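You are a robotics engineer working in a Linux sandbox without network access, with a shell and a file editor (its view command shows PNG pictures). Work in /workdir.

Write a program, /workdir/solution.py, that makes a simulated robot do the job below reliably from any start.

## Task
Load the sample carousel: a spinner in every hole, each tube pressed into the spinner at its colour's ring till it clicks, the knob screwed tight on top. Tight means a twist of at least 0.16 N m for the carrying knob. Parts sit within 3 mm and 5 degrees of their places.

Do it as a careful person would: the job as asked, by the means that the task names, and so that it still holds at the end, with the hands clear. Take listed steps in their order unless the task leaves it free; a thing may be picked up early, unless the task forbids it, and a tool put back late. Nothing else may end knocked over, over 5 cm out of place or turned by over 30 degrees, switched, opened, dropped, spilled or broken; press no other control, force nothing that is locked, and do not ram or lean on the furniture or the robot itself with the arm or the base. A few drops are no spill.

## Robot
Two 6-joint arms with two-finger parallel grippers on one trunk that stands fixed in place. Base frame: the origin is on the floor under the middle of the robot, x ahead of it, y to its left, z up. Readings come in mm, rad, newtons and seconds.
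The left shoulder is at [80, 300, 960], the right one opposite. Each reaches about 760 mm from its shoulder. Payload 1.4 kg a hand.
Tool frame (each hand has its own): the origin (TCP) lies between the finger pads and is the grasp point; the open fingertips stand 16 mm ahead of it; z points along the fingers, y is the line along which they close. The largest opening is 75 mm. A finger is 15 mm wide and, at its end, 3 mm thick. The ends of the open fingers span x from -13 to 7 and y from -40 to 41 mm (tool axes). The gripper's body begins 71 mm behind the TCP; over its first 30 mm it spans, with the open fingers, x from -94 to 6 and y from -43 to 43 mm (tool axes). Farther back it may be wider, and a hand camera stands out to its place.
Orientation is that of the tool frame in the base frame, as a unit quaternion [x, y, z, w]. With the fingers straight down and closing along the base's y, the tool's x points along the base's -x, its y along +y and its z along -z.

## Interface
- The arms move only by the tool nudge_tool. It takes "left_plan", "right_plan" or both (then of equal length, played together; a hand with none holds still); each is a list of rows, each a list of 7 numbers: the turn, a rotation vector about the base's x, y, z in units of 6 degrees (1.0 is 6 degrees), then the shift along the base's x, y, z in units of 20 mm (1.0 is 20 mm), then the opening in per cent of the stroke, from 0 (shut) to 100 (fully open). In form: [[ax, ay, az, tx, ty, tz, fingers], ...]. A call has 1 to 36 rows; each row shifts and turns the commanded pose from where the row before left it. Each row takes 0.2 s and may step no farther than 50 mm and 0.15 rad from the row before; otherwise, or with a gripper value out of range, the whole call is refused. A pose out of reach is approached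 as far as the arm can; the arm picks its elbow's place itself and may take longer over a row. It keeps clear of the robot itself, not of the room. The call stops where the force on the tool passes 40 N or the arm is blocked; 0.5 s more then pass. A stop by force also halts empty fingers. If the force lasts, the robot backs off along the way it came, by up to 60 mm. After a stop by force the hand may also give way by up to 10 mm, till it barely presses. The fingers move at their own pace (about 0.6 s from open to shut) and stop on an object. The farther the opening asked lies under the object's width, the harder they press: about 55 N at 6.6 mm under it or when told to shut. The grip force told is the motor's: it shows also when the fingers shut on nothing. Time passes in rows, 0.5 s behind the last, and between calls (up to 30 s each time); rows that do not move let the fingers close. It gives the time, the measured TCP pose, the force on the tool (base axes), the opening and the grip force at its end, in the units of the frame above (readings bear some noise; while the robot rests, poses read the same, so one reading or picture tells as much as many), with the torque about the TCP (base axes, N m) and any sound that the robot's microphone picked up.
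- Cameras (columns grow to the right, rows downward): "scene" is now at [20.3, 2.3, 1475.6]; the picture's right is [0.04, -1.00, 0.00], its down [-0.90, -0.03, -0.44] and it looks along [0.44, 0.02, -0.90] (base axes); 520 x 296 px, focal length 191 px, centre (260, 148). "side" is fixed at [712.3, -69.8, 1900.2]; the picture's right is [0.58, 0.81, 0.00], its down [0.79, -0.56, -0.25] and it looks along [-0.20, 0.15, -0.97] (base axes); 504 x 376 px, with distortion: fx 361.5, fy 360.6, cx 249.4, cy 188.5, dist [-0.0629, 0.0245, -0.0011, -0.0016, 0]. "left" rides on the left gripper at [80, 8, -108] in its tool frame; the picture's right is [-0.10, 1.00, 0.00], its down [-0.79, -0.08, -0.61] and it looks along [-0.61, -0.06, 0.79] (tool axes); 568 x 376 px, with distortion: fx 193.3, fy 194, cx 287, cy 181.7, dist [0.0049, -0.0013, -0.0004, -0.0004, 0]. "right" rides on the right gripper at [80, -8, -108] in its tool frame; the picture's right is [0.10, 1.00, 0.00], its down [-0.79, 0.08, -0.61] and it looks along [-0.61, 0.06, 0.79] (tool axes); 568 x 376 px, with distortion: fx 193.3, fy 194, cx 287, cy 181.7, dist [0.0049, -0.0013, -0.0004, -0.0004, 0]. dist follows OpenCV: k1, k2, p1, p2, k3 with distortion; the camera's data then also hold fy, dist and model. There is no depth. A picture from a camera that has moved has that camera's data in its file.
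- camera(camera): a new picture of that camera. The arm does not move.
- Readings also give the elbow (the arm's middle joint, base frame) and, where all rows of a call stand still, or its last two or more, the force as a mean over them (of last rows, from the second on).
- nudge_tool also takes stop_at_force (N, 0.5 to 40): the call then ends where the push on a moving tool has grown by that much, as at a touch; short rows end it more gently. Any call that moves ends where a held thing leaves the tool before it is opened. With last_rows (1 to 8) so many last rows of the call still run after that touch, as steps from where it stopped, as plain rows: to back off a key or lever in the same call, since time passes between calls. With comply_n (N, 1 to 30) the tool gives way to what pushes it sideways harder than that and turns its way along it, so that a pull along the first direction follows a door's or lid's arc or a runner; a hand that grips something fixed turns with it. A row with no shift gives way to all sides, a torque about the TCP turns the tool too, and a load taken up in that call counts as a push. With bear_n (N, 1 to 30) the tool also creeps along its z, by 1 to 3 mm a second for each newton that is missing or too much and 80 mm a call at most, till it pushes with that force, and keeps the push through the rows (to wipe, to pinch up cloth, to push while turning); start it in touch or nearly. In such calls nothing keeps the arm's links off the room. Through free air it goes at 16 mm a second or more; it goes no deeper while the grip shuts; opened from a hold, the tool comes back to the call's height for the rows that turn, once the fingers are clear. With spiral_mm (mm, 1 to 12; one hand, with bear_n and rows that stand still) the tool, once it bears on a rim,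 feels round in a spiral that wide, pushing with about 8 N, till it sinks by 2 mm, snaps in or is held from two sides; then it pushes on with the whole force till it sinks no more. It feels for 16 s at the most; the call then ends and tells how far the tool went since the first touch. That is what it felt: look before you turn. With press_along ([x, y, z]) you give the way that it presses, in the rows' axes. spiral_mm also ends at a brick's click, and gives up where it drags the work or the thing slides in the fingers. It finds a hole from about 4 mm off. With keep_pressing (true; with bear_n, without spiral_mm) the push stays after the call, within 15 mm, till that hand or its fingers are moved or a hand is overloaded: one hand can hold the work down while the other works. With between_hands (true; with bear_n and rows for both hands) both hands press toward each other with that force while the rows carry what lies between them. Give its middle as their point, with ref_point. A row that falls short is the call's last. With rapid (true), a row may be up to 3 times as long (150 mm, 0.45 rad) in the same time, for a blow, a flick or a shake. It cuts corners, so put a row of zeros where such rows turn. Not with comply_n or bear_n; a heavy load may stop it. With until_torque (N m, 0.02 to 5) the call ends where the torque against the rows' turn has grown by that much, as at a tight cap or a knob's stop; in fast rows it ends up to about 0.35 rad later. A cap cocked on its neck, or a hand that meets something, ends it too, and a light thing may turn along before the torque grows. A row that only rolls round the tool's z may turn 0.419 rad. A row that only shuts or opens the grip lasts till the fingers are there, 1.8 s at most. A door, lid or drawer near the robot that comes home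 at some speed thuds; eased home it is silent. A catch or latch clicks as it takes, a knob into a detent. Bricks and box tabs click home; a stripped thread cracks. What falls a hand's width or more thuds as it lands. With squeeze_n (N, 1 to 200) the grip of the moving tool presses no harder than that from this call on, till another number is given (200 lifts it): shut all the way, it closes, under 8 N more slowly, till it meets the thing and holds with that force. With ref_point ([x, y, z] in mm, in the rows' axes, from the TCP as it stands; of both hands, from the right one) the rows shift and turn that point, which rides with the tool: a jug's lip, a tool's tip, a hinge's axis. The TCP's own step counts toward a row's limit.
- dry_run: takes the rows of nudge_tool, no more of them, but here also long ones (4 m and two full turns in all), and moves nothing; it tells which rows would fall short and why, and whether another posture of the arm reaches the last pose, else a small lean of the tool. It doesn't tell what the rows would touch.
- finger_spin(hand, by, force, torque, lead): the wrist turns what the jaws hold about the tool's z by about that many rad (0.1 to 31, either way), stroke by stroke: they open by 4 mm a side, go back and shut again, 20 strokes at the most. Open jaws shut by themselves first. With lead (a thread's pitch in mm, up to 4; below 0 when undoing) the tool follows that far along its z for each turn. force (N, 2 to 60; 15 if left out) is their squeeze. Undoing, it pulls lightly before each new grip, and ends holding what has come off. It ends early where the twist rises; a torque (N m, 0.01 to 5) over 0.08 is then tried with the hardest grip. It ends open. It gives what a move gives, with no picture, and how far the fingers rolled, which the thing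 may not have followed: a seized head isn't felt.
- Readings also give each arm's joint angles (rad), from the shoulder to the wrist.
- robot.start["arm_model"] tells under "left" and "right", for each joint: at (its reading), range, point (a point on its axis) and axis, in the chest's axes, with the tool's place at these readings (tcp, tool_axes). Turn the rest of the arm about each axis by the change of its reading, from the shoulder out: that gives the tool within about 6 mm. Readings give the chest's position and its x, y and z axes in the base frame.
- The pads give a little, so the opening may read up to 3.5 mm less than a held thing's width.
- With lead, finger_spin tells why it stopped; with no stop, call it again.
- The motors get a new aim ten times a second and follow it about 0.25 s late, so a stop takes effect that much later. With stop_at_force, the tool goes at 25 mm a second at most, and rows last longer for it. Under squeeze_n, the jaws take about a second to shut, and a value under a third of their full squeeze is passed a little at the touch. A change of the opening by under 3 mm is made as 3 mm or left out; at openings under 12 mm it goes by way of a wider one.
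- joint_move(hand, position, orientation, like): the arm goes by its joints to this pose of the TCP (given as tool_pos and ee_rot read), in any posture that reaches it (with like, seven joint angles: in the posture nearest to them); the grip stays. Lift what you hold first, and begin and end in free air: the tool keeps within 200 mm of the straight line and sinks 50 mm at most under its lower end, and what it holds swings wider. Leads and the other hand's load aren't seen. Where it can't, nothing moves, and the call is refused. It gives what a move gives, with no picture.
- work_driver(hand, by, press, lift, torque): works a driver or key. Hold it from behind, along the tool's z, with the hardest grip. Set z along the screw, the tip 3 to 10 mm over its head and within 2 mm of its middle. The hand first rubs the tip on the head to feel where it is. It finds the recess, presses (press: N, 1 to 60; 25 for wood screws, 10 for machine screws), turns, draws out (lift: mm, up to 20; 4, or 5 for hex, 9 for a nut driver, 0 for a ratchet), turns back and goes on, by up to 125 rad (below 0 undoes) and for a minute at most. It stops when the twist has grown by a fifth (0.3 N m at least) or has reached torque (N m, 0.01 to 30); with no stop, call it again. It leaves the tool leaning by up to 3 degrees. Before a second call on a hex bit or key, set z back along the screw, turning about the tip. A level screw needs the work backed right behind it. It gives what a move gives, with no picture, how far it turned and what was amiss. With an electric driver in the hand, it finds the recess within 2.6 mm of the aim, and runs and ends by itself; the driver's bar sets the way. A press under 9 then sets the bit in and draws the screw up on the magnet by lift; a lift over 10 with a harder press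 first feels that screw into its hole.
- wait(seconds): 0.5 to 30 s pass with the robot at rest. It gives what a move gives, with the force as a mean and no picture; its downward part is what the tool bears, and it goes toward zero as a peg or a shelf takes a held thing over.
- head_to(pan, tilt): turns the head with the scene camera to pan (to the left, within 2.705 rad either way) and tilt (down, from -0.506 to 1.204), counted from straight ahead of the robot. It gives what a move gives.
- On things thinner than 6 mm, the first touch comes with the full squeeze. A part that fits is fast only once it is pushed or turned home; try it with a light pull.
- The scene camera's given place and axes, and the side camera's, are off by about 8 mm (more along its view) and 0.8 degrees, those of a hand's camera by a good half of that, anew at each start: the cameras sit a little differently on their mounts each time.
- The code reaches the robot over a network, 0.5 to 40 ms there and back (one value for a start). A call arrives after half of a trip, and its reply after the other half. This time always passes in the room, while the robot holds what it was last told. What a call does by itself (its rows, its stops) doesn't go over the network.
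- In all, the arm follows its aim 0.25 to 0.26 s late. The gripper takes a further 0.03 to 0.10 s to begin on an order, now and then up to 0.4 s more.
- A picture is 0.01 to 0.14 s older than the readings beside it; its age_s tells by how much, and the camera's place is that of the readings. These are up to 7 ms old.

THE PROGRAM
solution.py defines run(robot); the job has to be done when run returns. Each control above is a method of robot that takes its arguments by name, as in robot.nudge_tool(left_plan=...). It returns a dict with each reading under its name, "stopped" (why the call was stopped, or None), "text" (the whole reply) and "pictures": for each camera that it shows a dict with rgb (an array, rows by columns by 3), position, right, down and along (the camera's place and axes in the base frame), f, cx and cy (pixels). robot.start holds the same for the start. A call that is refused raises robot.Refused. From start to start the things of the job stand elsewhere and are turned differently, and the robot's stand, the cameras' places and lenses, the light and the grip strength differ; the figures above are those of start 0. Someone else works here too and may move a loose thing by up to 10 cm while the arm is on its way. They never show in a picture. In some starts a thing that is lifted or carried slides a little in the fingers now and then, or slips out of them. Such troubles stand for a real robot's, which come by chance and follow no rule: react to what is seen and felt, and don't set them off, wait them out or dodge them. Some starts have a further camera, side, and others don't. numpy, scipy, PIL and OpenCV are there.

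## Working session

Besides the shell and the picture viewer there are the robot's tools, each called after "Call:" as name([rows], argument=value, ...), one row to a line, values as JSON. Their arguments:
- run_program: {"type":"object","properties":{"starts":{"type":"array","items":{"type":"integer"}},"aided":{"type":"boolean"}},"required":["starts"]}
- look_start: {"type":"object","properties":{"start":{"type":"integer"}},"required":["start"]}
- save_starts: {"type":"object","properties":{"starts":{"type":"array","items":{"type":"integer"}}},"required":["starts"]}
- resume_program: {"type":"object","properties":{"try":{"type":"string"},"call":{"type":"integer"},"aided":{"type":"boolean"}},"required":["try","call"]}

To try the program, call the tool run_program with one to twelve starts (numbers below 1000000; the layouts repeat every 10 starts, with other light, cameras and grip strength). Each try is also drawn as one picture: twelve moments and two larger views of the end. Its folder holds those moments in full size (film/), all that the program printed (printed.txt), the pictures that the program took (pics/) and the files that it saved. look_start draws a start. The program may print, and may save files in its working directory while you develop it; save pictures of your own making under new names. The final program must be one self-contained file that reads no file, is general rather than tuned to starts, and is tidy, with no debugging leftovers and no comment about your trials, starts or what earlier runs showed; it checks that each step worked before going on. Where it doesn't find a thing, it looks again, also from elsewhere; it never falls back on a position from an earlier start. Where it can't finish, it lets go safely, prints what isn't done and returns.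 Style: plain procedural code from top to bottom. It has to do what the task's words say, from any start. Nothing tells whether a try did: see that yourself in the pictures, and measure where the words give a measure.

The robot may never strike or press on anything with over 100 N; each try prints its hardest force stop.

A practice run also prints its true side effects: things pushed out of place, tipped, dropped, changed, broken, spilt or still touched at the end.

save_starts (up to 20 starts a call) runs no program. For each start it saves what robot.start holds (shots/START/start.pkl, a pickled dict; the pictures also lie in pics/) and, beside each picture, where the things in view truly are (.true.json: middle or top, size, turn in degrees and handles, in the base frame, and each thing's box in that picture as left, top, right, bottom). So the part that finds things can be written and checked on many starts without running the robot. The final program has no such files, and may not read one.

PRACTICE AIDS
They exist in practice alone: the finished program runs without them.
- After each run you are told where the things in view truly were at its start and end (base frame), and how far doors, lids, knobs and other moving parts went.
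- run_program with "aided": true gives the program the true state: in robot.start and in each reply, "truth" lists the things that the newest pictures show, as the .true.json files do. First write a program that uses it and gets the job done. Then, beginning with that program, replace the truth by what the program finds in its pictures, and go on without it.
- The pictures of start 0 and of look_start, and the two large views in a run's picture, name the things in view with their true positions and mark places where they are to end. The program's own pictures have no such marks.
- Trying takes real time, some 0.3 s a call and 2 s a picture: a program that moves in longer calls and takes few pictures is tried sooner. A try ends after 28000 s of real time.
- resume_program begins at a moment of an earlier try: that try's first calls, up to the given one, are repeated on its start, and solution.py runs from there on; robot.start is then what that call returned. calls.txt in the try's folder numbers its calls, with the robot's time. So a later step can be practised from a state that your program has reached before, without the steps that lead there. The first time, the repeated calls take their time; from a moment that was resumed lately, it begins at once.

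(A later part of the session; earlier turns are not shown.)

```bash
cd /workdir; cat src/p2_model.py src/p3_vision.py
```

```text
# ---------------------------------------------------------------- the estimate

# One arm's unknowns, with their prior spread.
ARM_PRIOR = {"base": [4, 4, 4], "zero": np.array([1, 1, 1, 1.5, 1.5, 2.5]) * DEG,
             "sag": np.array([0.5, 0.5, 0.5]) * DEG, "play": np.full(6, 0.1 * DEG),
             "wander": np.array([0.07, 0.1, 0.1, 0.15, 0.15, 0.25]) * DEG,
             "tip": [2, 2, 2], "mount turn": np.full(3, 0.4 * DEG), "mount shift": [3, 3, 6],
             "zoom": [0.008]}
STANDS = ("carousel", "spinner rack", "tube rack")
SPINNERS = [f"spinner {k + 1}" for k in range(8)]
TUBES = [name + " tube" for name in COLOURS]
PARTS = SPINNERS + TUBES + ["knob"]
# How far a joint's command runs ahead of it while it moves down, and up, its range.
LAG = np.array([[-0.35, -2.1, -0.85, -1.85, -0.95, -0.9], [0.35, 1.45, 1.1, 0.95, 0.95, 0.9]]) * DEG


def new_state(robot):
    start = robot.start
    s = SimpleNamespace(robot=robot, now=start, arms={}, index={}, found=set(), parts={}, walls=[])
    prior = {(hand, key): spread for hand in HANDS for key, spread in ARM_PRIOR.items()}
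    prior["bench"] = [10]
    prior.update({name: [1, 1, 0.01] for name in STANDS})
    prior.update({name: [1, 1, 1, 0.01, 0.01] for name in PARTS})
    spreads = []
    for key, spread in prior.items():
        s.index[key] = np.arange(len(spread)) + len(spreads)
        spreads += list(spread)
    s.x, s.cov = np.zeros(len(spreads)), np.diag(np.square(spreads))
    s.x[s.index["bench"]] = BENCH_Z
    for hand in HANDS:
        arm = s.arms[hand] = read_arm(start, hand)
        arm.q = np.array(start[hand + "_joint angles"], float)[JOINTS]
        arm.aim, arm.way, arm.lag = arm.q.copy(), np.zeros(6), LAG.copy()
        arm.opening = arm.order = min(start[hand + "_opening"], OPEN)
        tcp, rot = forward(arm, arm.q)[:2]
        picture = start["pictures"][hand]
        arm.eye = rot.T @ (picture["position"] - tcp)
        arm.eye_axes = rot.T @ nearest_rotation([picture[k] for k in ("right", "down", "along")]).T
    return s


def reset(s, key, values, spreads):
    """Forget what was known of some unknowns and give them a new mean and spread."""
    i = s.index[key]
    s.x[i] = values
    s.cov[i, :] = s.cov[:, i] = 0
    s.cov[i, i] = np.square(spreads)


def loosen(s, key, spreads):
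    i = s.index[key]
    s.cov[i, i] += np.square(spreads)


def way_at(arm, q):
    """On which side of its backlash each joint lies (-1 to 1) once it has moved on to q."""
    return np.clip(arm.way + (q - arm.q) / (0.15 * DEG), -1, 1)


def take_readings(s, reply):
    """Keep a reply's readings; the error of a joint that has moved is less well known."""
    s.now = reply
    for hand, arm in s.arms.items():
        q = np.array(reply[hand + "_joint angles"], float)[JOINTS]
        step = q - arm.q
        arm.way, arm.q, arm.opening = way_at(arm, q), q, reply[hand + "_opening"]
        keep = np.exp(-np.abs(step) / (12 * DEG) - np.abs(step).max() / (40 * DEG) - 0.04 * (step != 0))
        i = s.index[hand, "wander"]
        s.x[i] *= keep
        s.cov[i, :] *= keep[:, None]
        s.cov[:, i] *= keep
        s.cov[i, i] += (1 - keep ** 2) * ARM_PRIOR["wander"] ** 2


def true_tool(s, hand, q=None):
    """Where the tool truly is at joint readings q: TCP, axes, joint axes, joint points, levers.

    The levers say how far the hand's weight hangs out from the shoulder, elbow and wrist.
    """
    arm = s.arms[hand]
    q = arm.q if q is None else q
    x = lambda key: s.x[s.index[hand, key]]
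    tcp, _, axes, points = forward(arm, q)
    lever = -np.cross(axes, tcp[..., None, :] - points)[..., 1:4, 2] / [400, 400, 200]
    true = q + x("zero") + x("wander") - x("play") * way_at(arm, q)
    true[..., 1:4] += x("sag") * lever
    tcp, rot, axes, points = forward(arm, true)
    return tcp + rot @ x("tip") + x("base"), rot, axes, points + x("base"), lever


def joints_for(s, hand, tcp, rot):
    """The joint readings at which the tool truly has these poses."""
    arm = s.arms[hand]
    q = inverse(arm, tcp, rot)
    for _ in range(3):
        read, read_axes = forward(arm, q)[:2]
        true, true_axes = true_tool(s, hand, q)[:2]
        q = inverse(arm, read + tcp - true, rot @ np.swapaxes(true_axes, -1, -2) @ read_axes)
    return q


def pose(s, name, known=None):
    """A body's origin, its axes, and its twist per unit of each unknown."""
    if known is not None and name in known:
        return known[name]
    twist = np.zeros((6, len(s.x)))
    if name in HANDS:
        origin, rot, axes, points, lever = true_tool(s, name)
        joints = spins(axes, points)
        for key, columns in (("base", shifts(np.eye(3))), ("zero", joints), ("wander", joints),
                             ("play", -joints * s.arms[name].way), ("sag", joints[:, 1:4] * lever),
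                             ("tip", shifts(rot.T))):
            twist[:, s.index[name, key]] = columns
    elif name == "bench":
        origin, rot = UP * s.x[s.index["bench"]], np.eye(3)
        twist[5, s.index["bench"]] = 1
    elif name in STANDS:
        x, y, yaw = s.x[s.index[name]]
        origin, rot = np.array([x, y, s.x[s.index["bench"][0]]]), turn(yaw * UP)
        twist[5, s.index["bench"]] = 1
        twist[:, s.index[name]] = np.hstack([shifts(np.eye(3)[:2]), spins(UP[None], origin)])
    else:
        part, x = s.parts[name], s.x[s.index[name]]
        origin, rot, twist = pose(s, part.on, known)
        seat = rot @ part.axes
        pivot = origin + rot @ part.at + seat @ x[:3]
        rot = turn(seat[:, :2] @ x[3:]) @ seat
        origin = pivot - part.pivot * rot[:, 2]
        twist = twist.copy()
        twist[:, s.index[name]] = np.hstack([shifts(seat.T), spins(seat.T[:2], pivot)])
    if known is not None:
        known[name] = origin, rot, twist
    return origin, rot, twist


def seat_part(s, name, on, at, spreads, pivot=0.0, axes=np.eye(3), slot=None):
    """Say that a part rests on a body, with the point `pivot` up its axis at `at` there."""
    s.parts[name] = SimpleNamespace(on=on, at=np.array(at, float), axes=axes, pivot=pivot, slot=slot)
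    reset(s, name, 0, spreads)


def point_on(s, name, height=0.0, at=(0, 0)):
    origin, rot, _ = pose(s, name)
    return origin + rot @ [*at, height]


def kind_of(name):
    return "spinner" if name in SPINNERS else name


def root_of(s, name):
    """The stand or hand that carries a body; a loose part is its own root."""
    while name in s.parts and s.parts[name].on != "bench":
        name = s.parts[name].on
    return name


def bodies(s):
    """The stands that have been found, and the parts whose places are known."""
    return s.found | {name for name in s.parts if root_of(s, name) in (*s.found, *HANDS, *s.parts)}


def carried_by(s, root):
    """A body, if it has been found, with all the parts that it carries."""
    return [name for name in sorted(bodies(s)) if root_of(s, name) == root]


def other(hand):
    return HANDS[1 - HANDS.index(hand)]


def copy_of(s):
    """A copy of the state whose estimate can be changed freely."""
    return SimpleNamespace(**{**vars(s), "x": s.x.copy(), "cov": s.cov.copy(),
                              "found": set(s.found), "parts": dict(s.parts)})


# ---------------------------------------------------------------- cameras

def lens_of(picture):
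    return SimpleNamespace(
        at=np.array(picture["position"], float),
        axes=nearest_rotation([picture[k] for k in ("right", "down", "along")]).T,
        focal=np.array([picture["f"], picture.get("fy", picture["f"])], float),
        centre=np.array([picture["cx"], picture["cy"]], float),
        dist=np.array(picture.get("dist", np.zeros(5)), float),
        size=np.array(picture["rgb"].shape[1::-1]))


def hand_lens(s, hand, picture, known=None):
    """A hand's camera where it truly is, with its twist per unit of each unknown."""
    arm, lens = s.arms[hand], lens_of(picture)
    x = lambda key: s.x[s.index[hand, key]]
    tcp, rot, twist = pose(s, hand, known)
    seat = rot @ arm.eye_axes
    lens.at = tcp + rot @ arm.eye + seat @ x("mount shift")
    lens.axes = seat @ turn(x("mount turn"))
    lens.focal *= 1 + x("zoom")
    lens.twist = twist.copy()
    lens.twist[:, s.index[hand, "mount shift"]] = shifts(seat.T)
    lens.twist[:, s.index[hand, "mount turn"]] = spins(seat.T, lens.at)
    return lens


def project(lens, points):
    c = (points - lens.at) @ lens.axes
    depth = np.maximum(c[..., 2], 1.0)
    x, y = c[..., 0] / depth, c[..., 1] / depth
    k1, k2, p1, p2 = lens.dist[:4]
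    x, y = np.clip(x, -2.5, 2.5), np.clip(y, -2.5, 2.5)
    r = x * x + y * y
    grow = 1 + k1 * r + k2 * r * r
    bent = np.stack([x * grow + 2 * p1 * x * y + p2 * (r + 2 * x * x),
                     y * grow + p1 * (r + 2 * y * y) + 2 * p2 * x * y], -1)
    return np.where(c[..., 2:] > 1, bent * lens.focal + lens.centre, -999.0)


def in_picture(lens, pixels, margin=3):
    return ((pixels >= margin) & (pixels <= lens.size - 1 - margin)).all(-1)


def sample(image, pixels):
    """The image at a 2-D array of pixel positions."""
    return cv2.remap(image, pixels.astype(np.float32), None, cv2.INTER_LINEAR,
                     borderMode=cv2.BORDER_REPLICATE)


# ---------------------------------------------------------------- drawing the estimate

def box_corners(low, high):
    return np.array([(x, y, z) for x in (low[0], high[0]) for y in (low[1], high[1])
                     for z in (low[2], high[2])], float)


def faces_of(corners):
    return np.unique(ConvexHull(corners).equations.round(4), axis=0)


FINGER_FACES = faces_of(FINGER) - [0, 0, 0, 1.0]
PALM_FACES = [faces_of(box_corners((-94, -45, -90), (7, 45, -55))),
              faces_of(box_corners((-76, -31, -250), (-12, 31, -90)))]


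def moved_faces(faces, origin, rot):
    normals = faces[:, :3] @ rot.T
    return np.column_stack([normals, faces[:, 3] - normals @ origin])


def draw_scene(s, known, names=None, hands=HANDS):
    """Bodies (by default all that have been found) as cylinders and convex solids in the base frame."""
    rows, owners, solids = [], [], []
    for name in sorted(bodies(s)) if names is None else names:
        origin, rot, _ = pose(s, name, known)
        shape = np.array(CYLINDERS[kind_of(name)])
        rows.append(np.column_stack([origin + shape[:, :3] @ rot.T, np.tile(rot[:, 2], (len(shape), 1)),
                                     shape[:, 3] - shape[:, 2], shape[:, 4:]]))
        owners += [name] * len(shape)
        if name in BLOCKS:
            length, width, height, side, top = BLOCKS[name]
            faces = np.column_stack([np.vstack([np.eye(3), -np.eye(3)]),
                                     [-length, -width, -height, -length, -width, 0]])
            solids.append((moved_faces(faces, origin, rot), side, top))
    for hand in hands:
        origin, rot, _ = pose(s, hand, known)
        for sign in (1, -1):
            pad = origin + rot[:, 1] * sign * s.arms[hand].opening / 2
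            solids.append((moved_faces(FINGER_FACES, pad, rot * [1, sign, 1]), GRIPPER, GRIPPER))
        solids += [(moved_faces(faces, origin, rot), GRIPPER, GRIPPER) for faces in PALM_FACES]
    rows = np.vstack(rows) if rows else np.zeros((0, 15))
    return SimpleNamespace(foot=rows[:, :3], axis=rows[:, 3:6], length=rows[:, 6], radius=rows[:, 7],
                           side=rows[:, 8:11], top=rows[:, 11:14], trust=rows[:, 14],
                           owners=np.array(owners), solids=solids)


def cast(scene, eye, targets):
    """Distance to, and colour of, the first thing on each ray from the eye toward a target."""
    rays = unit(targets - eye)
    depth = np.full(len(rays), np.inf)
    colour = np.where(rays[:, 2:] < -0.2, BENCH, WALL).astype(float)
    with np.errstate(divide="ignore", invalid="ignore"):
        if len(scene.foot):
            middle = scene.foot + scene.axis * scene.length[:, None] / 2 - eye
            bound = (middle ** 2).sum(1) - scene.radius ** 2 - scene.length ** 2 / 4
            ray, k = np.nonzero(rays @ middle.T >= np.sqrt(np.maximum(bound, 0)) - 1e9 * (bound < 0))
            off = eye - scene.foot
            height = (off * scene.axis).sum(1)
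            across = off - height[:, None] * scene.axis
            along = (rays[ray] * scene.axis[k]).sum(1)
            a, b = 1 - along ** 2, (rays[ray] * across[k]).sum(1)
            root = np.sqrt(b * b - a * ((across ** 2).sum(1) - scene.radius ** 2)[k])
            low, high = -height[k] / along, (scene.length - height)[k] / along
            wall, cap = (-b - root) / a, np.minimum(low, high)
            enter = np.maximum(wall, cap)
            hit = np.nonzero((enter > 0) & (enter <= np.minimum((root - b) / a, np.maximum(low, high))))[0]
            hit = hit[np.argsort(-enter[hit])]
            depth[ray[hit]] = enter[hit]
            colour[ray[hit]] = np.where((cap > wall)[hit, None], scene.top[k[hit]], scene.side[k[hit]])
        for faces, side, top in scene.solids:
            slope = rays @ faces[:, :3].T
            reach = -(faces[:, :3] @ eye + faces[:, 3]) / slope
            entries = np.where(slope < 0, reach, -np.inf)
            enter = entries.max(1)
            hit = (enter > 0) & (enter < np.where(slope > 0, reach, np.inf).min(1)) & (enter < depth)
            depth[hit] = enter[hit]
            colour[hit] = np.where(faces[entries[hit].argmax(1), 2:3] > 0.9, top, side)
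    return depth, colour


def line_points(lens, a, b, spacing):
    count = int(np.linalg.norm(b - a) * lens.focal[0] / np.linalg.norm((a + b) / 2 - lens.at) / spacing)
    count = min(max(count, 2), 40)
    return a + (b - a) * ((np.arange(count) + 0.5) / count)[:, None], np.tile(unit(b - a), (count, 1))


def outline(s, scene, lens, names, known, spacing=2.5):
    """Points on the bodies' visible edges, each with the colour step expected across it."""
    pieces = []
    for k in np.nonzero(np.isin(scene.owners, names) & (scene.trust > 0))[0]:
        foot, axis, length, radius = scene.foot[k], scene.axis[k], scene.length[k], scene.radius[k]
        off = lens.at - foot
        toward = off - (off @ axis) * axis
        distance = np.linalg.norm(toward)
        toward, beside = toward / distance, np.cross(axis, toward / distance)
        count = int(np.clip(2 * np.pi * radius * lens.focal[0] / np.linalg.norm(off) / spacing, 8, 120))
        angle = (np.arange(count)[:, None] + 0.5) * 2 * np.pi / count
        ring = foot + radius * (np.cos(angle) * toward + np.sin(angle) * beside)
        tangents = np.cos(angle) * beside - np.sin(angle) * toward
        lines = [(ring + length * axis, tangents)]
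        if length > 1:
            lines.append((ring, tangents))
            near = min(radius / distance, 1)
            for sign in (1, -1):
                a = foot + radius * (near * toward + sign * np.sqrt(1 - near ** 2) * beside)
                lines.append(line_points(lens, a, a + length * axis, spacing))
        pieces += [(*line, scene.owners[k], scene.trust[k]) for line in lines]
    for name in set(names) & set(BLOCKS):
        origin, rot, _ = pose(s, name, known)
        length, width, height = BLOCKS[name][:3]
        corners = origin + box_corners((-length, -width, 0), (length, width, height)) @ rot.T
        pieces += [(*line_points(lens, corners[a], corners[b], 1.5 * spacing), name, 1.0)
                   for a, b in ((0, 1), (2, 3), (4, 5), (6, 7), (1, 3), (5, 7), (1, 5), (3, 7))]
    if not pieces:
        return None
    points, tangents = (np.vstack([piece[k] for piece in pieces]) for k in (0, 1))
    owners, trust = (np.concatenate([[piece[k]] * len(piece[0]) for piece in pieces]) for k in (2, 3))
    keep = in_picture(lens, project(lens, points))
    points, tangents, owners, trust = points[keep], tangents[keep], owners[keep], trust[keep]
    distance = np.linalg.norm(points - lens.at, axis=1)
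    across = unit(np.cross(points - lens.at, tangents))
    pixel = across * (distance / lens.focal[0])[:, None]
    steps = np.array([-1.2, -0.1, 0, 0.1, 1.2])[:, None, None]
    depth, colour = cast(scene, lens.at, (points + steps * pixel).reshape(-1, 3))
    depth, colour = depth.reshape(5, -1), colour.reshape(5, -1, 3)
    contrast = colour[3] - colour[1]
    size = np.linalg.norm(contrast, axis=1)
    veiled = ((colour == GRIPPER).all(2) & (depth < distance)).any(0)
    keep = ((depth[2] > distance - 0.7) & ~veiled & (size > 25)
            & (((colour[4] - colour[0]) * contrast).sum(1) > 0.5 * size ** 2))
    return SimpleNamespace(points=points[keep], across=across[keep], tangents=tangents[keep],
                           contrast=contrast[keep], owners=owners[keep], trust=trust[keep])


def finger_outline(s, hand, lens, known):
    origin, rot, _ = pose(s, hand, known)
    points, tangents, across = [], [], []
    for sign in (1, -1):
        frame = rot * [1, sign, 1]
        pad = origin + frame[:, 1] * s.arms[hand].opening / 2
        for a, b, out in FINGER_OUTLINE:
            p, t = line_points(lens, pad + frame @ a, pad + frame @ b, 2.0)
            side = unit(np.cross(p - lens.at, t))
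            points.append(p)
            tangents.append(t)
            across.append(side * np.sign(side @ frame @ out)[:, None])
    points = np.vstack(points)
    return SimpleNamespace(points=points, across=np.vstack(across), tangents=np.vstack(tangents),
                           contrast=np.full(points.shape, 55.0), owners=np.array([hand] * len(points)),
                           trust=np.ones(len(points)))


def joined(*groups):
    groups = [vars(g) for g in groups if g is not None and len(g.points)]
    if groups:
        return SimpleNamespace(**{key: np.concatenate([g[key] for g in groups]) for key in groups[0]})


# ---------------------------------------------------------------- fitting edges

def linearise(lens, edges):
    """Add each edge point's pixel, its normal there, and its shift per unit twist and zoom."""
    p = edges.points
    edges.pixels = project(lens, p)
    slope = np.stack([project(lens, p + 0.01 * e) - edges.pixels for e in np.eye(3)], -1) / 0.01
    along = unit(np.einsum("nij,nj->ni", slope, edges.tangents))
    normal = np.column_stack([-along[:, 1], along[:, 0]])
    edges.normals = normal * np.sign(np.einsum("ni,nij,nj->n", normal, slope, edges.across))[:, None]
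    pull = np.einsum("ni,nij->nj", edges.normals, slope)
    edges.rows = np.column_stack([np.cross(p, pull), pull,
                                  ((edges.pixels - lens.centre) * edges.normals).sum(1)])


def best_shift(image, edges, chosen, reach):
    """The shift of the picture, within reach pixels, that lays the chosen edges on it best."""
    chosen = chosen[::max(1, len(chosen) // 150)]
    stride = 1 if reach < 8 else 1.5
    steps = np.arange(-reach, reach + 0.1, stride)
    grid = np.stack(np.meshgrid(steps, steps), -1).reshape(-1, 2)
    at, normals = edges.pixels[chosen] + grid[:, None], edges.normals[chosen]
    contrast = edges.contrast[chosen]
    step = ((sample(image, at + 1.2 * normals) - sample(image, at - 1.2 * normals)) * contrast).sum(2)
    score = np.clip(step / (contrast ** 2).sum(1), -0.2, 0.5).mean(1)
    return grid[np.argmax(score * (1 - 0.15 * (grid ** 2).sum(1) / reach ** 2))]


def find_edges(image, edges, guess, reach):
    """How far along its normal each edge truly lies, and how clearly it shows (0 to 1)."""
    steps = np.arange(-reach - 0.75, reach + 0.76, 0.5)
    at = edges.pixels[:, None] + (guess[:, None] + steps)[..., None] * edges.normals[:, None]
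    profile = np.einsum("nkc,nc->nk", sample(image, at), unit(edges.contrast))
    slope, steps = (profile[:, 3:] - profile[:, :-3]) / 1.5, steps[:-3] + 0.75
    best = np.argmax(slope * (1 - 0.4 * (steps / reach) ** 2), 1)
    row, k = np.arange(len(best)), np.clip(best, 1, len(steps) - 2)
    before, peak, after = slope[row, k - 1], slope[row, k], slope[row, k + 1]
    fine = np.clip((before - after) / np.minimum(before - 2 * peak + after, -1e-6), -2, 2) / 4
    clear = (k == best) & (peak > 3) & (peak > 0.06 * np.linalg.norm(edges.contrast, axis=1))
    return guess + steps[k] + fine, clear * np.minimum(peak / 20, 1)


EDGE_NOISE = 1.0


def body_maps(s, hand, lens, names, known):
    """For each body, its twist against the camera, and the zoom, per unit of each unknown."""
    zoom = np.zeros(len(s.x))
    zoom[s.index[hand, "zoom"]] = 1
    return {name: np.vstack([pose(s, name, known)[2] - lens.twist, zoom]) for name in names}


def solve_edges(s, mean, firmness, maps, edges, offsets, weights, scales):
    """Move the estimate so that the edges meet their measured offsets, ignoring strays."""
    groups = {name: np.nonzero(edges.owners == name)[0] for name in maps}
    rest, step = offsets - edges.guess, np.zeros(len(s.x))
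    for scale in scales:
        weight = weights / (1 + (rest / scale) ** 2) ** 2 / EDGE_NOISE ** 2
        information, pull = firmness.copy(), firmness @ (mean - s.x)
        for name, i in groups.items():
            weighted = edges.rows[i].T * weight[i]
            information += maps[name].T @ (weighted @ edges.rows[i]) @ maps[name]
            pull += maps[name].T @ (weighted @ offsets[i])
        step = np.linalg.solve(information, pull)
        for name, i in groups.items():
            rest[i] = offsets[i] - edges.rows[i] @ (maps[name] @ step)
    s.x = s.x + step
    return information, rest


def fit_picture(s, hand, picture, names):
    """Refine the estimate by one hand picture.

    Returns, for each body, the share of its expected edges that were found, and their number.
    """
    image = cv2.GaussianBlur(picture["rgb"].astype(np.float32), (0, 0), 0.6)
    mean, firmness = s.x.copy(), np.linalg.inv(s.cov)
    information, cov, result = firmness, s.cov, {}
    for stage, reach in enumerate((3.0, 3.0, 2.0, 1.5)):
        known = {}
        lens = hand_lens(s, hand, picture, known)
        edges = joined(outline(s, draw_scene(s, known), lens, names, known),
                       finger_outline(s, hand, lens, known) if hand in names else None)
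        if edges is None:
            break
        linearise(lens, edges)
        maps = body_maps(s, hand, lens, sorted(set(edges.owners)), known)
        edges.guess = np.zeros(len(edges.points))
        if stage < 2:
            doubt = np.zeros(len(edges.points))
            for name, m in maps.items():
                rows = edges.rows[edges.owners == name]
                doubt[edges.owners == name] = np.sqrt(((rows @ (m @ cov @ m.T)) * rows).sum(1))
            groups = {name: root_of(s, name) if stage == 0 else name for name in maps}
            groups = np.array([groups[name] for name in edges.owners])
            for group in set(groups):
                i = np.nonzero(groups == group)[0]
                wide = min(3.5 * np.percentile(doubt[i], 80), 24)
                if wide > 2.5 and len(i) >= 12:
                    edges.guess[i] = edges.normals[i] @ best_shift(image, edges, i, np.ceil(wide))
        offsets, clear = find_edges(image, edges, edges.guess, reach)
        information, rest = solve_edges(s, mean, firmness, maps, edges, offsets, clear * edges.trust,
                                        reach * np.array([1, 0.6, 0.45]))
        cov = np.linalg.inv(information)
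        matched = (clear > 0) & (np.abs(rest) < 0.8)
        result = {name: (matched[edges.owners == name].mean(), int((edges.owners == name).sum()))
                  for name in maps}
    s.cov = (cov + cov.T) / 2
    s.shown = (edges, rest, matched) if result else None  #DEV
    return result
```

```bash
cd /workdir; cat src/p4_motion.py src/p5_search.py
```

```text
# ---------------------------------------------------------------- keeping clear

class Setback(Exception):
    """A step did not work as planned."""


def hand_balls(s, hand, opening, loaded):
    """Balls in the tool frame that fill a hand and, if loaded, the part that it holds."""
    finger = FINGER_BALLS + [0, opening / 2, 0, 0]
    balls = [finger, finger * [1, -1, 1, 1], BODY_BALLS,
             [CAMERA_BALL * [1, np.sign(s.arms[hand].eye[1]), 1, 1]]]
    tcp, rot = true_tool(s, hand)[:2]
    for name in carried_by(s, hand) if loaded else []:
        origin, axes, _ = pose(s, name)
        for low, high, radius in CYLINDERS_FOR_CLEARANCE[kind_of(name)]:
            for height in np.arange(low + min(radius, 5), high, 12):
                balls.append([[*(origin + height * axes[:, 2] - tcp) @ rot, radius]])
    return np.vstack(balls)


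def arm_balls(s, hand, q, balls):
    """The centres and radii of the balls that fill a whole arm, at each row of joint angles."""
    tcp, rot, _, points, _ = true_tool(s, hand, np.atleast_2d(q))
    share = np.linspace(0, 1, 6)[:, None]
    elbow, wrist = points[:, 2:3], points[:, 3:4]
    centres = [tcp[:, None] + balls[:, :3] @ rot.swapaxes(1, 2), elbow + share * (wrist - elbow),
               elbow + share[1:3] * (points[:, 1:2] - elbow)]
    return np.concatenate(centres, 1), np.concatenate([balls[:, 3], [48, 42, 36, 36, 36, 40, 42, 42]])


def obstacles(s, hand, ignore=(), postures=None):
    """What an arm has to keep clear of, as padded cylinders, boxes and half spaces.

    The other arm counts where it is, or else in each of the given postures.
    """
    known = {}
    rows = [[0, 0, 900, *UP, 650, 55, 0], [*s.arms[hand].points[0] + [10, 0, 0], *UP, 50, 25, 35]]
    boxes = [(np.array([20.0, 0.0, 890.0]), np.eye(3), np.array([115.0, 410.0, 28.0]))]
    walls = [[*UP, -pose(s, "bench")[0][2]]] + s.walls
    for name in sorted(bodies(s) - set(ignore)):
        origin, rot, _ = pose(s, name, known)
        if name in BLOCKS:
            half = np.array(BLOCKS[name][:3]) * [1, 1, 0.5]
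            if name == "tube rack" and not s.parts.keys() & TUBES:
                half[2] = (RACK_FLOOR + TUBE_LEN) / 2
            boxes.append((origin + half * UP, rot, half))
        elif root_of(s, name) not in HANDS:
            rows += [[*origin + low * rot[:, 2], *rot[:, 2], high - low, radius, 0]
                     for low, high, radius in CYLINDERS_FOR_CLEARANCE[kind_of(name)]]
    arm = s.arms[other(hand)]
    for q in [arm.q] if postures is None else postures:
        centres, radii = arm_balls(s, other(hand), q, hand_balls(s, other(hand), arm.opening, True))
        rows += [[*centre, *UP, 0, 0, radius + 28] for centre, radius in zip(centres[0], radii)]
    return SimpleNamespace(cylinders=np.array(rows, np.float32), boxes=boxes, walls=np.array(walls))


def outside(excess):
    """The signed distance to a solid, from how far a point lies beyond it along each of its axes."""
    return (np.sqrt(sum(np.maximum(e, 0) ** 2 for e in excess))
            + np.minimum(np.max(excess, axis=0), 0))


def clearance(s, hand, q, balls, things):
    """The least gap between the arm and the obstacles at each row of joint angles, up to 40."""
    centres, radii = arm_balls(s, hand, q, balls)
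    gaps = np.minimum((centres @ things.walls[:, :3].T + things.walls[:, 3]).min(2) - radii, 40)
    for middle, rot, half in things.boxes:
        excess = np.abs((centres - middle) @ rot) - half
        gaps = np.minimum(gaps, outside(np.moveaxis(excess, 2, 0)) - radii)
    low, high = centres.min((0, 1)) - 90, centres.max((0, 1)) + 90
    centres = centres.astype(np.float32)
    for row in things.cylinders:
        axis, (length, radius, pad) = row[3:6], row[6:]
        middle, extent = row[:3] + axis * length / 2, np.abs(axis) * length / 2 + radius + pad
        if (middle + extent > low).all() and (middle - extent < high).all():
            off = centres - middle
            along = off @ axis
            across = np.sqrt(np.maximum(np.einsum("nki,nki->nk", off, off) - along ** 2, 0))
            gaps = np.minimum(gaps, outside([across - radius, np.abs(along) - length / 2]) - pad - radii)
    return gaps.min(1)


def effort(a, b):
    """About how far the hand and the arm travel between two postures, in mm."""
    return length_of((b - a) * [550, 500, 400, 240, 200, 130])


def between(a, b, step):
    return np.linspace(a, b, int(effort(a, b) / step) + 2)[1:]


def route(s, hand, goal):
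    """Postures that lead to the goal through free air, by a raised or drawn-in way if need be."""
    arm, things = s.arms[hand], obstacles(s, hand)
    balls = hand_balls(s, hand, max(arm.opening, arm.order), True)
    ends = np.array([arm.q, goal])
    end_gaps = clearance(s, hand, ends, balls, things)
    tcps, rots = true_tool(s, hand, ends)[:2]
    rise, back, tilt = combinations([0, 30, 60, 100, 150, 220], [0, 50, 120, 200], [0, 0.3])
    stops = []
    for end, tcp, rot in zip(ends, tcps, rots):
        outward = unit((tcp - arm.points[0]) * [1, 1, 0])
        q = joints_for(s, hand, tcp + np.outer(rise, UP) - np.outer(back, outward),
                       turn(np.outer(tilt, np.cross(outward, UP))) @ rot)[1:]
        q = q[room_of(arm, q) > 0.05]
        stops.append([end, *q[clearance(s, hand, q, balls, things) > 15]] if len(q) else [end])
    ways = sorted(([ends[0], a, b, goal] for a in stops[0] for b in stops[1]),
                  key=lambda way: sum(effort(a, b) for a, b in zip(way, way[1:])))
    shortfalls = {}

    def shortfall(a, b):
        key = a.tobytes() + b.tobytes()
        if key not in shortfalls:
            q = between(a, b, 14)
            away = length_of(true_tool(s, hand, q)[0][:, None] - tcps)
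            needed = np.minimum((end_gaps - 2 + 0.25 * np.maximum(away - 15, 0)).min(1), 25)
            shortfalls[key] = (needed - clearance(s, hand, q, balls, things)).max()
        return shortfalls[key]

    for allowed in (0, 8):
        for way in ways[:400]:
            if all(shortfall(way[k], way[k + 1]) <= allowed for k in (0, 2, 1)):
                return np.vstack([between(a, b, 36) for a, b in zip(way, way[1:]) if effort(a, b) > 0.1]
                                 or [goal[None]])
    raise Setback(f"no free way for the {hand} arm")


# ---------------------------------------------------------------- moving

def send(s, hand, aims, orders=None, **options):
    """Play joint commands, with an opening for each, as the rows of as few calls as possible."""
    arm = s.arms[hand]
    orders = [arm.order] * len(aims) if orders is None else orders
    path, openings = [arm.aim], []
    for aim, order in zip(aims, orders):
        tcp, rot = forward(arm, np.array([path[-1], aim]))[:2]
        count = int(max(length_of(tcp[1] - tcp[0]) / 45, length_of(turn_between(*rot)) / 0.135)) + 1
        path += list(np.linspace(path[-1], aim, count + 1)[1:])
        openings += [np.clip(order / OPEN * 100, 0, 100)] * count
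    tcp, rot = forward(arm, np.array(path))[:2]
    rows = np.column_stack([turn_between(rot[:-1], rot[1:]) / (6 * DEG), np.diff(tcp, axis=0) / 20,
                            openings]).round(6)
    arm.aim, arm.order = path[-1], orders[-1]
    heard = ""
    for part in np.array_split(rows, -(-len(rows) // 36)):
        reply = s.robot.nudge_tool(**{hand + "_plan": part.tolist()}, **options)
        take_readings(s, reply)
        heard += reply["text"]
        if reply["stopped"] or "out of reach" in reply["text"]:
            arm.aim = arm.q + arm.lag.mean(0) + arm.way * np.diff(arm.lag, axis=0)[0] / 2
            raise Setback(f"the {hand} arm stopped: {reply['stopped'] or 'out of reach'}")
    return heard


def commands_along(arm, path):
    """Commands that lead the joints along a path, each running ahead of its joint by the friction."""
    aims, lag, at, way = [], arm.aim - arm.q, arm.q, np.zeros(6, int)
    for q in path:
        way = np.where(np.abs(q - at) > 0.04 * DEG, np.sign(q - at), way).astype(int)
        lag = np.where(way != 0, arm.lag[(way + 1) // 2, range(6)], lag)
        at = np.where(np.abs(q - at) > 0.04 * DEG, q, at)
        aims.append(at + lag)
    return np.array(aims), way


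def follow(s, hand, path, free=True, **options):
    """Move along a path of postures; a move through free air also measures the friction anew."""
    arm, start = s.arms[hand], s.arms[hand].q
    aims, way = commands_along(arm, path)
    taken_up = start + 0.85 * (aims[0] - path[0]) + 0.15 * (arm.aim - start)
    rest = aims[-1] - np.where(way != 0, way * np.diff(arm.lag, axis=0)[0] * 0.4, 0)
    heard = send(s, hand, [taken_up, *aims, *[aims[-1]] * 3, rest], **options)
    if free:
        side = (way + 1) // 2, range(6)
        change = np.clip(aims[-1] - arm.q - arm.lag[side], -1.0 * DEG, 1.0 * DEG)
        arm.lag[side] += 0.6 * change * (way != 0)
        arm.lag[1] = np.maximum(arm.lag[1], arm.lag[0] + 0.5 * np.diff(LAG, axis=0)[0])
    note("follow", hand, "n", len(path), "move", (path[-1] - start) / DEG, "miss", (arm.q - path[-1]) / DEG,  #DEV
         "mm", forward(arm, arm.q)[0] - forward(arm, path[-1])[0])  #DEV
    return heard


def line(s, hand, tcp, rot, step):
    """The postures along a straight line from where the tool truly is to a pose."""
    here, axes = true_tool(s, hand)[:2]
    rotation = turn_between(axes, rot)
    count = int(max(length_of(tcp - here), 200 * length_of(rotation)) / step) + 1
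    share = np.linspace(0, 1, count + 1)[1:, None]
    path = joints_for(s, hand, here + share * (tcp - here), turn(share * rotation) @ axes)
    if room_of(s.arms[hand], path).min() < -0.05:
        raise Setback(f"a pose is out of the {hand} arm's reach")
    return path


def glide(s, hand, tcp, rot=None, step=12, **options):
    return follow(s, hand, line(s, hand, tcp, true_tool(s, hand)[1] if rot is None else rot, step), **options)


def travel(s, hand, goal):
    follow(s, hand, route(s, hand, goal))


def set_fingers(s, hand, opening, squeeze=None):
    arm = s.arms[hand]
    options = {} if squeeze is None else {"squeeze_n": squeeze}
    if squeeze is not None or abs(arm.order - opening) > 1 or abs(arm.opening - opening) > 3:
        return send(s, hand, [arm.aim] * 4, [opening] * 4, **options)
    return ""


# ---------------------------------------------------------------- searching a picture

CELL = 4.0
# The height of the plane in which a body is sought, its radius, and the turns that are tried.
SOUGHT = {"carousel": (PLATE_Z, 104, np.arange(0, 360, 9) * DEG),
          "spinner rack": (55, 112, np.arange(0, 180, 9) * DEG),
          "tube rack": (60, 106, np.arange(0, 180, 9) * DEG),
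          "knob": (22, 24, [0.0])}


def put(s, name, xy, yaw, spread=(12, 12, 0.1)):
    """Say that a stand, or a part, stands on the bench."""
    if name in STANDS:
        reset(s, name, [*xy, yaw], spread)
        s.found.add(name)
    else:
        seat_part(s, name, "bench", [*xy, 0], [*spread[:2], 0.2, 0.004, 0.004])


def plane_grid(centre, half):
    steps = np.arange(-int(half / CELL), int(half / CELL) + 1) * CELL
    return centre + np.stack([*np.meshgrid(steps, steps), np.zeros((len(steps),) * 2)], -1)


def likeness(s, lens, image, name, centre, reach, yaws):
    """The places within reach of a centre that look most like a body: score, x, y and turn."""
    height, radius, _ = SOUGHT[kind_of(name)]
    trial = copy_of(s)
    centre = np.array([*centre[:2], pose(s, "bench")[0][2] + height])
    patch, area = plane_grid(centre, radius + 24), plane_grid(centre, radius + 24 + reach)
    pixels = project(lens, area)
    blur = max(0.6 * length_of(centre - lens.at) / lens.focal[0] / CELL, 0.7)
    view = cv2.GaussianBlur(sample(image, pixels), (0, 0), 0.7)
    margin = len(patch) // 2
    inside = in_picture(lens, pixels)[margin:-margin, margin:-margin]
    scores = []
    for yaw in yaws:
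        put(trial, name, centre[:2], yaw)
        depth, colour = cast(draw_scene(trial, {}, carried_by(trial, name), ()), lens.at, patch.reshape(-1, 3))
        drawn = cv2.GaussianBlur(colour.reshape(patch.shape).astype(np.float32), (0, 0), blur)
        mask = cv2.dilate(np.isfinite(depth).reshape(patch.shape[:2]).astype(np.float32),
                          cv2.getStructuringElement(cv2.MORPH_ELLIPSE, (9, 9)))
        scores.append(correlation(view, drawn, mask) * inside)
    best, which = np.max(scores, 0), np.argmax(scores, 0)
    peaks = np.argwhere((best == cv2.dilate(best, np.ones((11, 11)))) & (best > 0))
    return sorted(((best[i, j], *area[i + margin, j + margin, :2], yaws[which[i, j]]) for i, j in peaks),
                  reverse=True)


def features(rgb):
    """Colours as brightness and hue."""
    grey = rgb.mean(-1, keepdims=True)
    return np.concatenate([np.sqrt(grey / 255), 1.2 * (rgb - grey) / (grey + 40)], -1).astype(np.float32)


def correlation(view, drawn, mask):
    """How well a masked drawing agrees with each place in a view, in brightness and in hue."""
    def summed(values, weights):
        return cv2.matchTemplate(values, weights, cv2.TM_CCORR)

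    view, drawn, mask = features(view), features(drawn), mask / mask.sum()
    mean = (drawn * mask[..., None]).sum((0, 1))
    means = np.stack([summed(view[..., c], mask) for c in range(4)], -1)
    spread = summed((view ** 2).sum(2), mask) - (means ** 2).sum(2)
    own = (mask[..., None] * (drawn - mean) ** 2).sum()
    agreed = summed(view, mask[..., None] * (drawn - mean)) / np.sqrt((np.maximum(spread, 0) + 0.05 * own) * own)
    return agreed - length_of(means[..., 1:] - mean[1:])


def search(s, lens, picture, name, centre, reach):
    """The likeliest places of a body in a picture, best first: score, x, y and turn."""
    image, yaws = picture["rgb"].astype(np.float32), SOUGHT[kind_of(name)][2]
    places = []
    for _, x, y, yaw in likeness(s, lens, image, name, centre, reach, yaws)[:4]:
        finer = yaw + np.arange(-3, 4) * 3 * DEG if len(yaws) > 1 else yaws
        places += likeness(s, lens, image, name, [x, y], 20, finer)[:1]
    return sorted(places, reverse=True)
```

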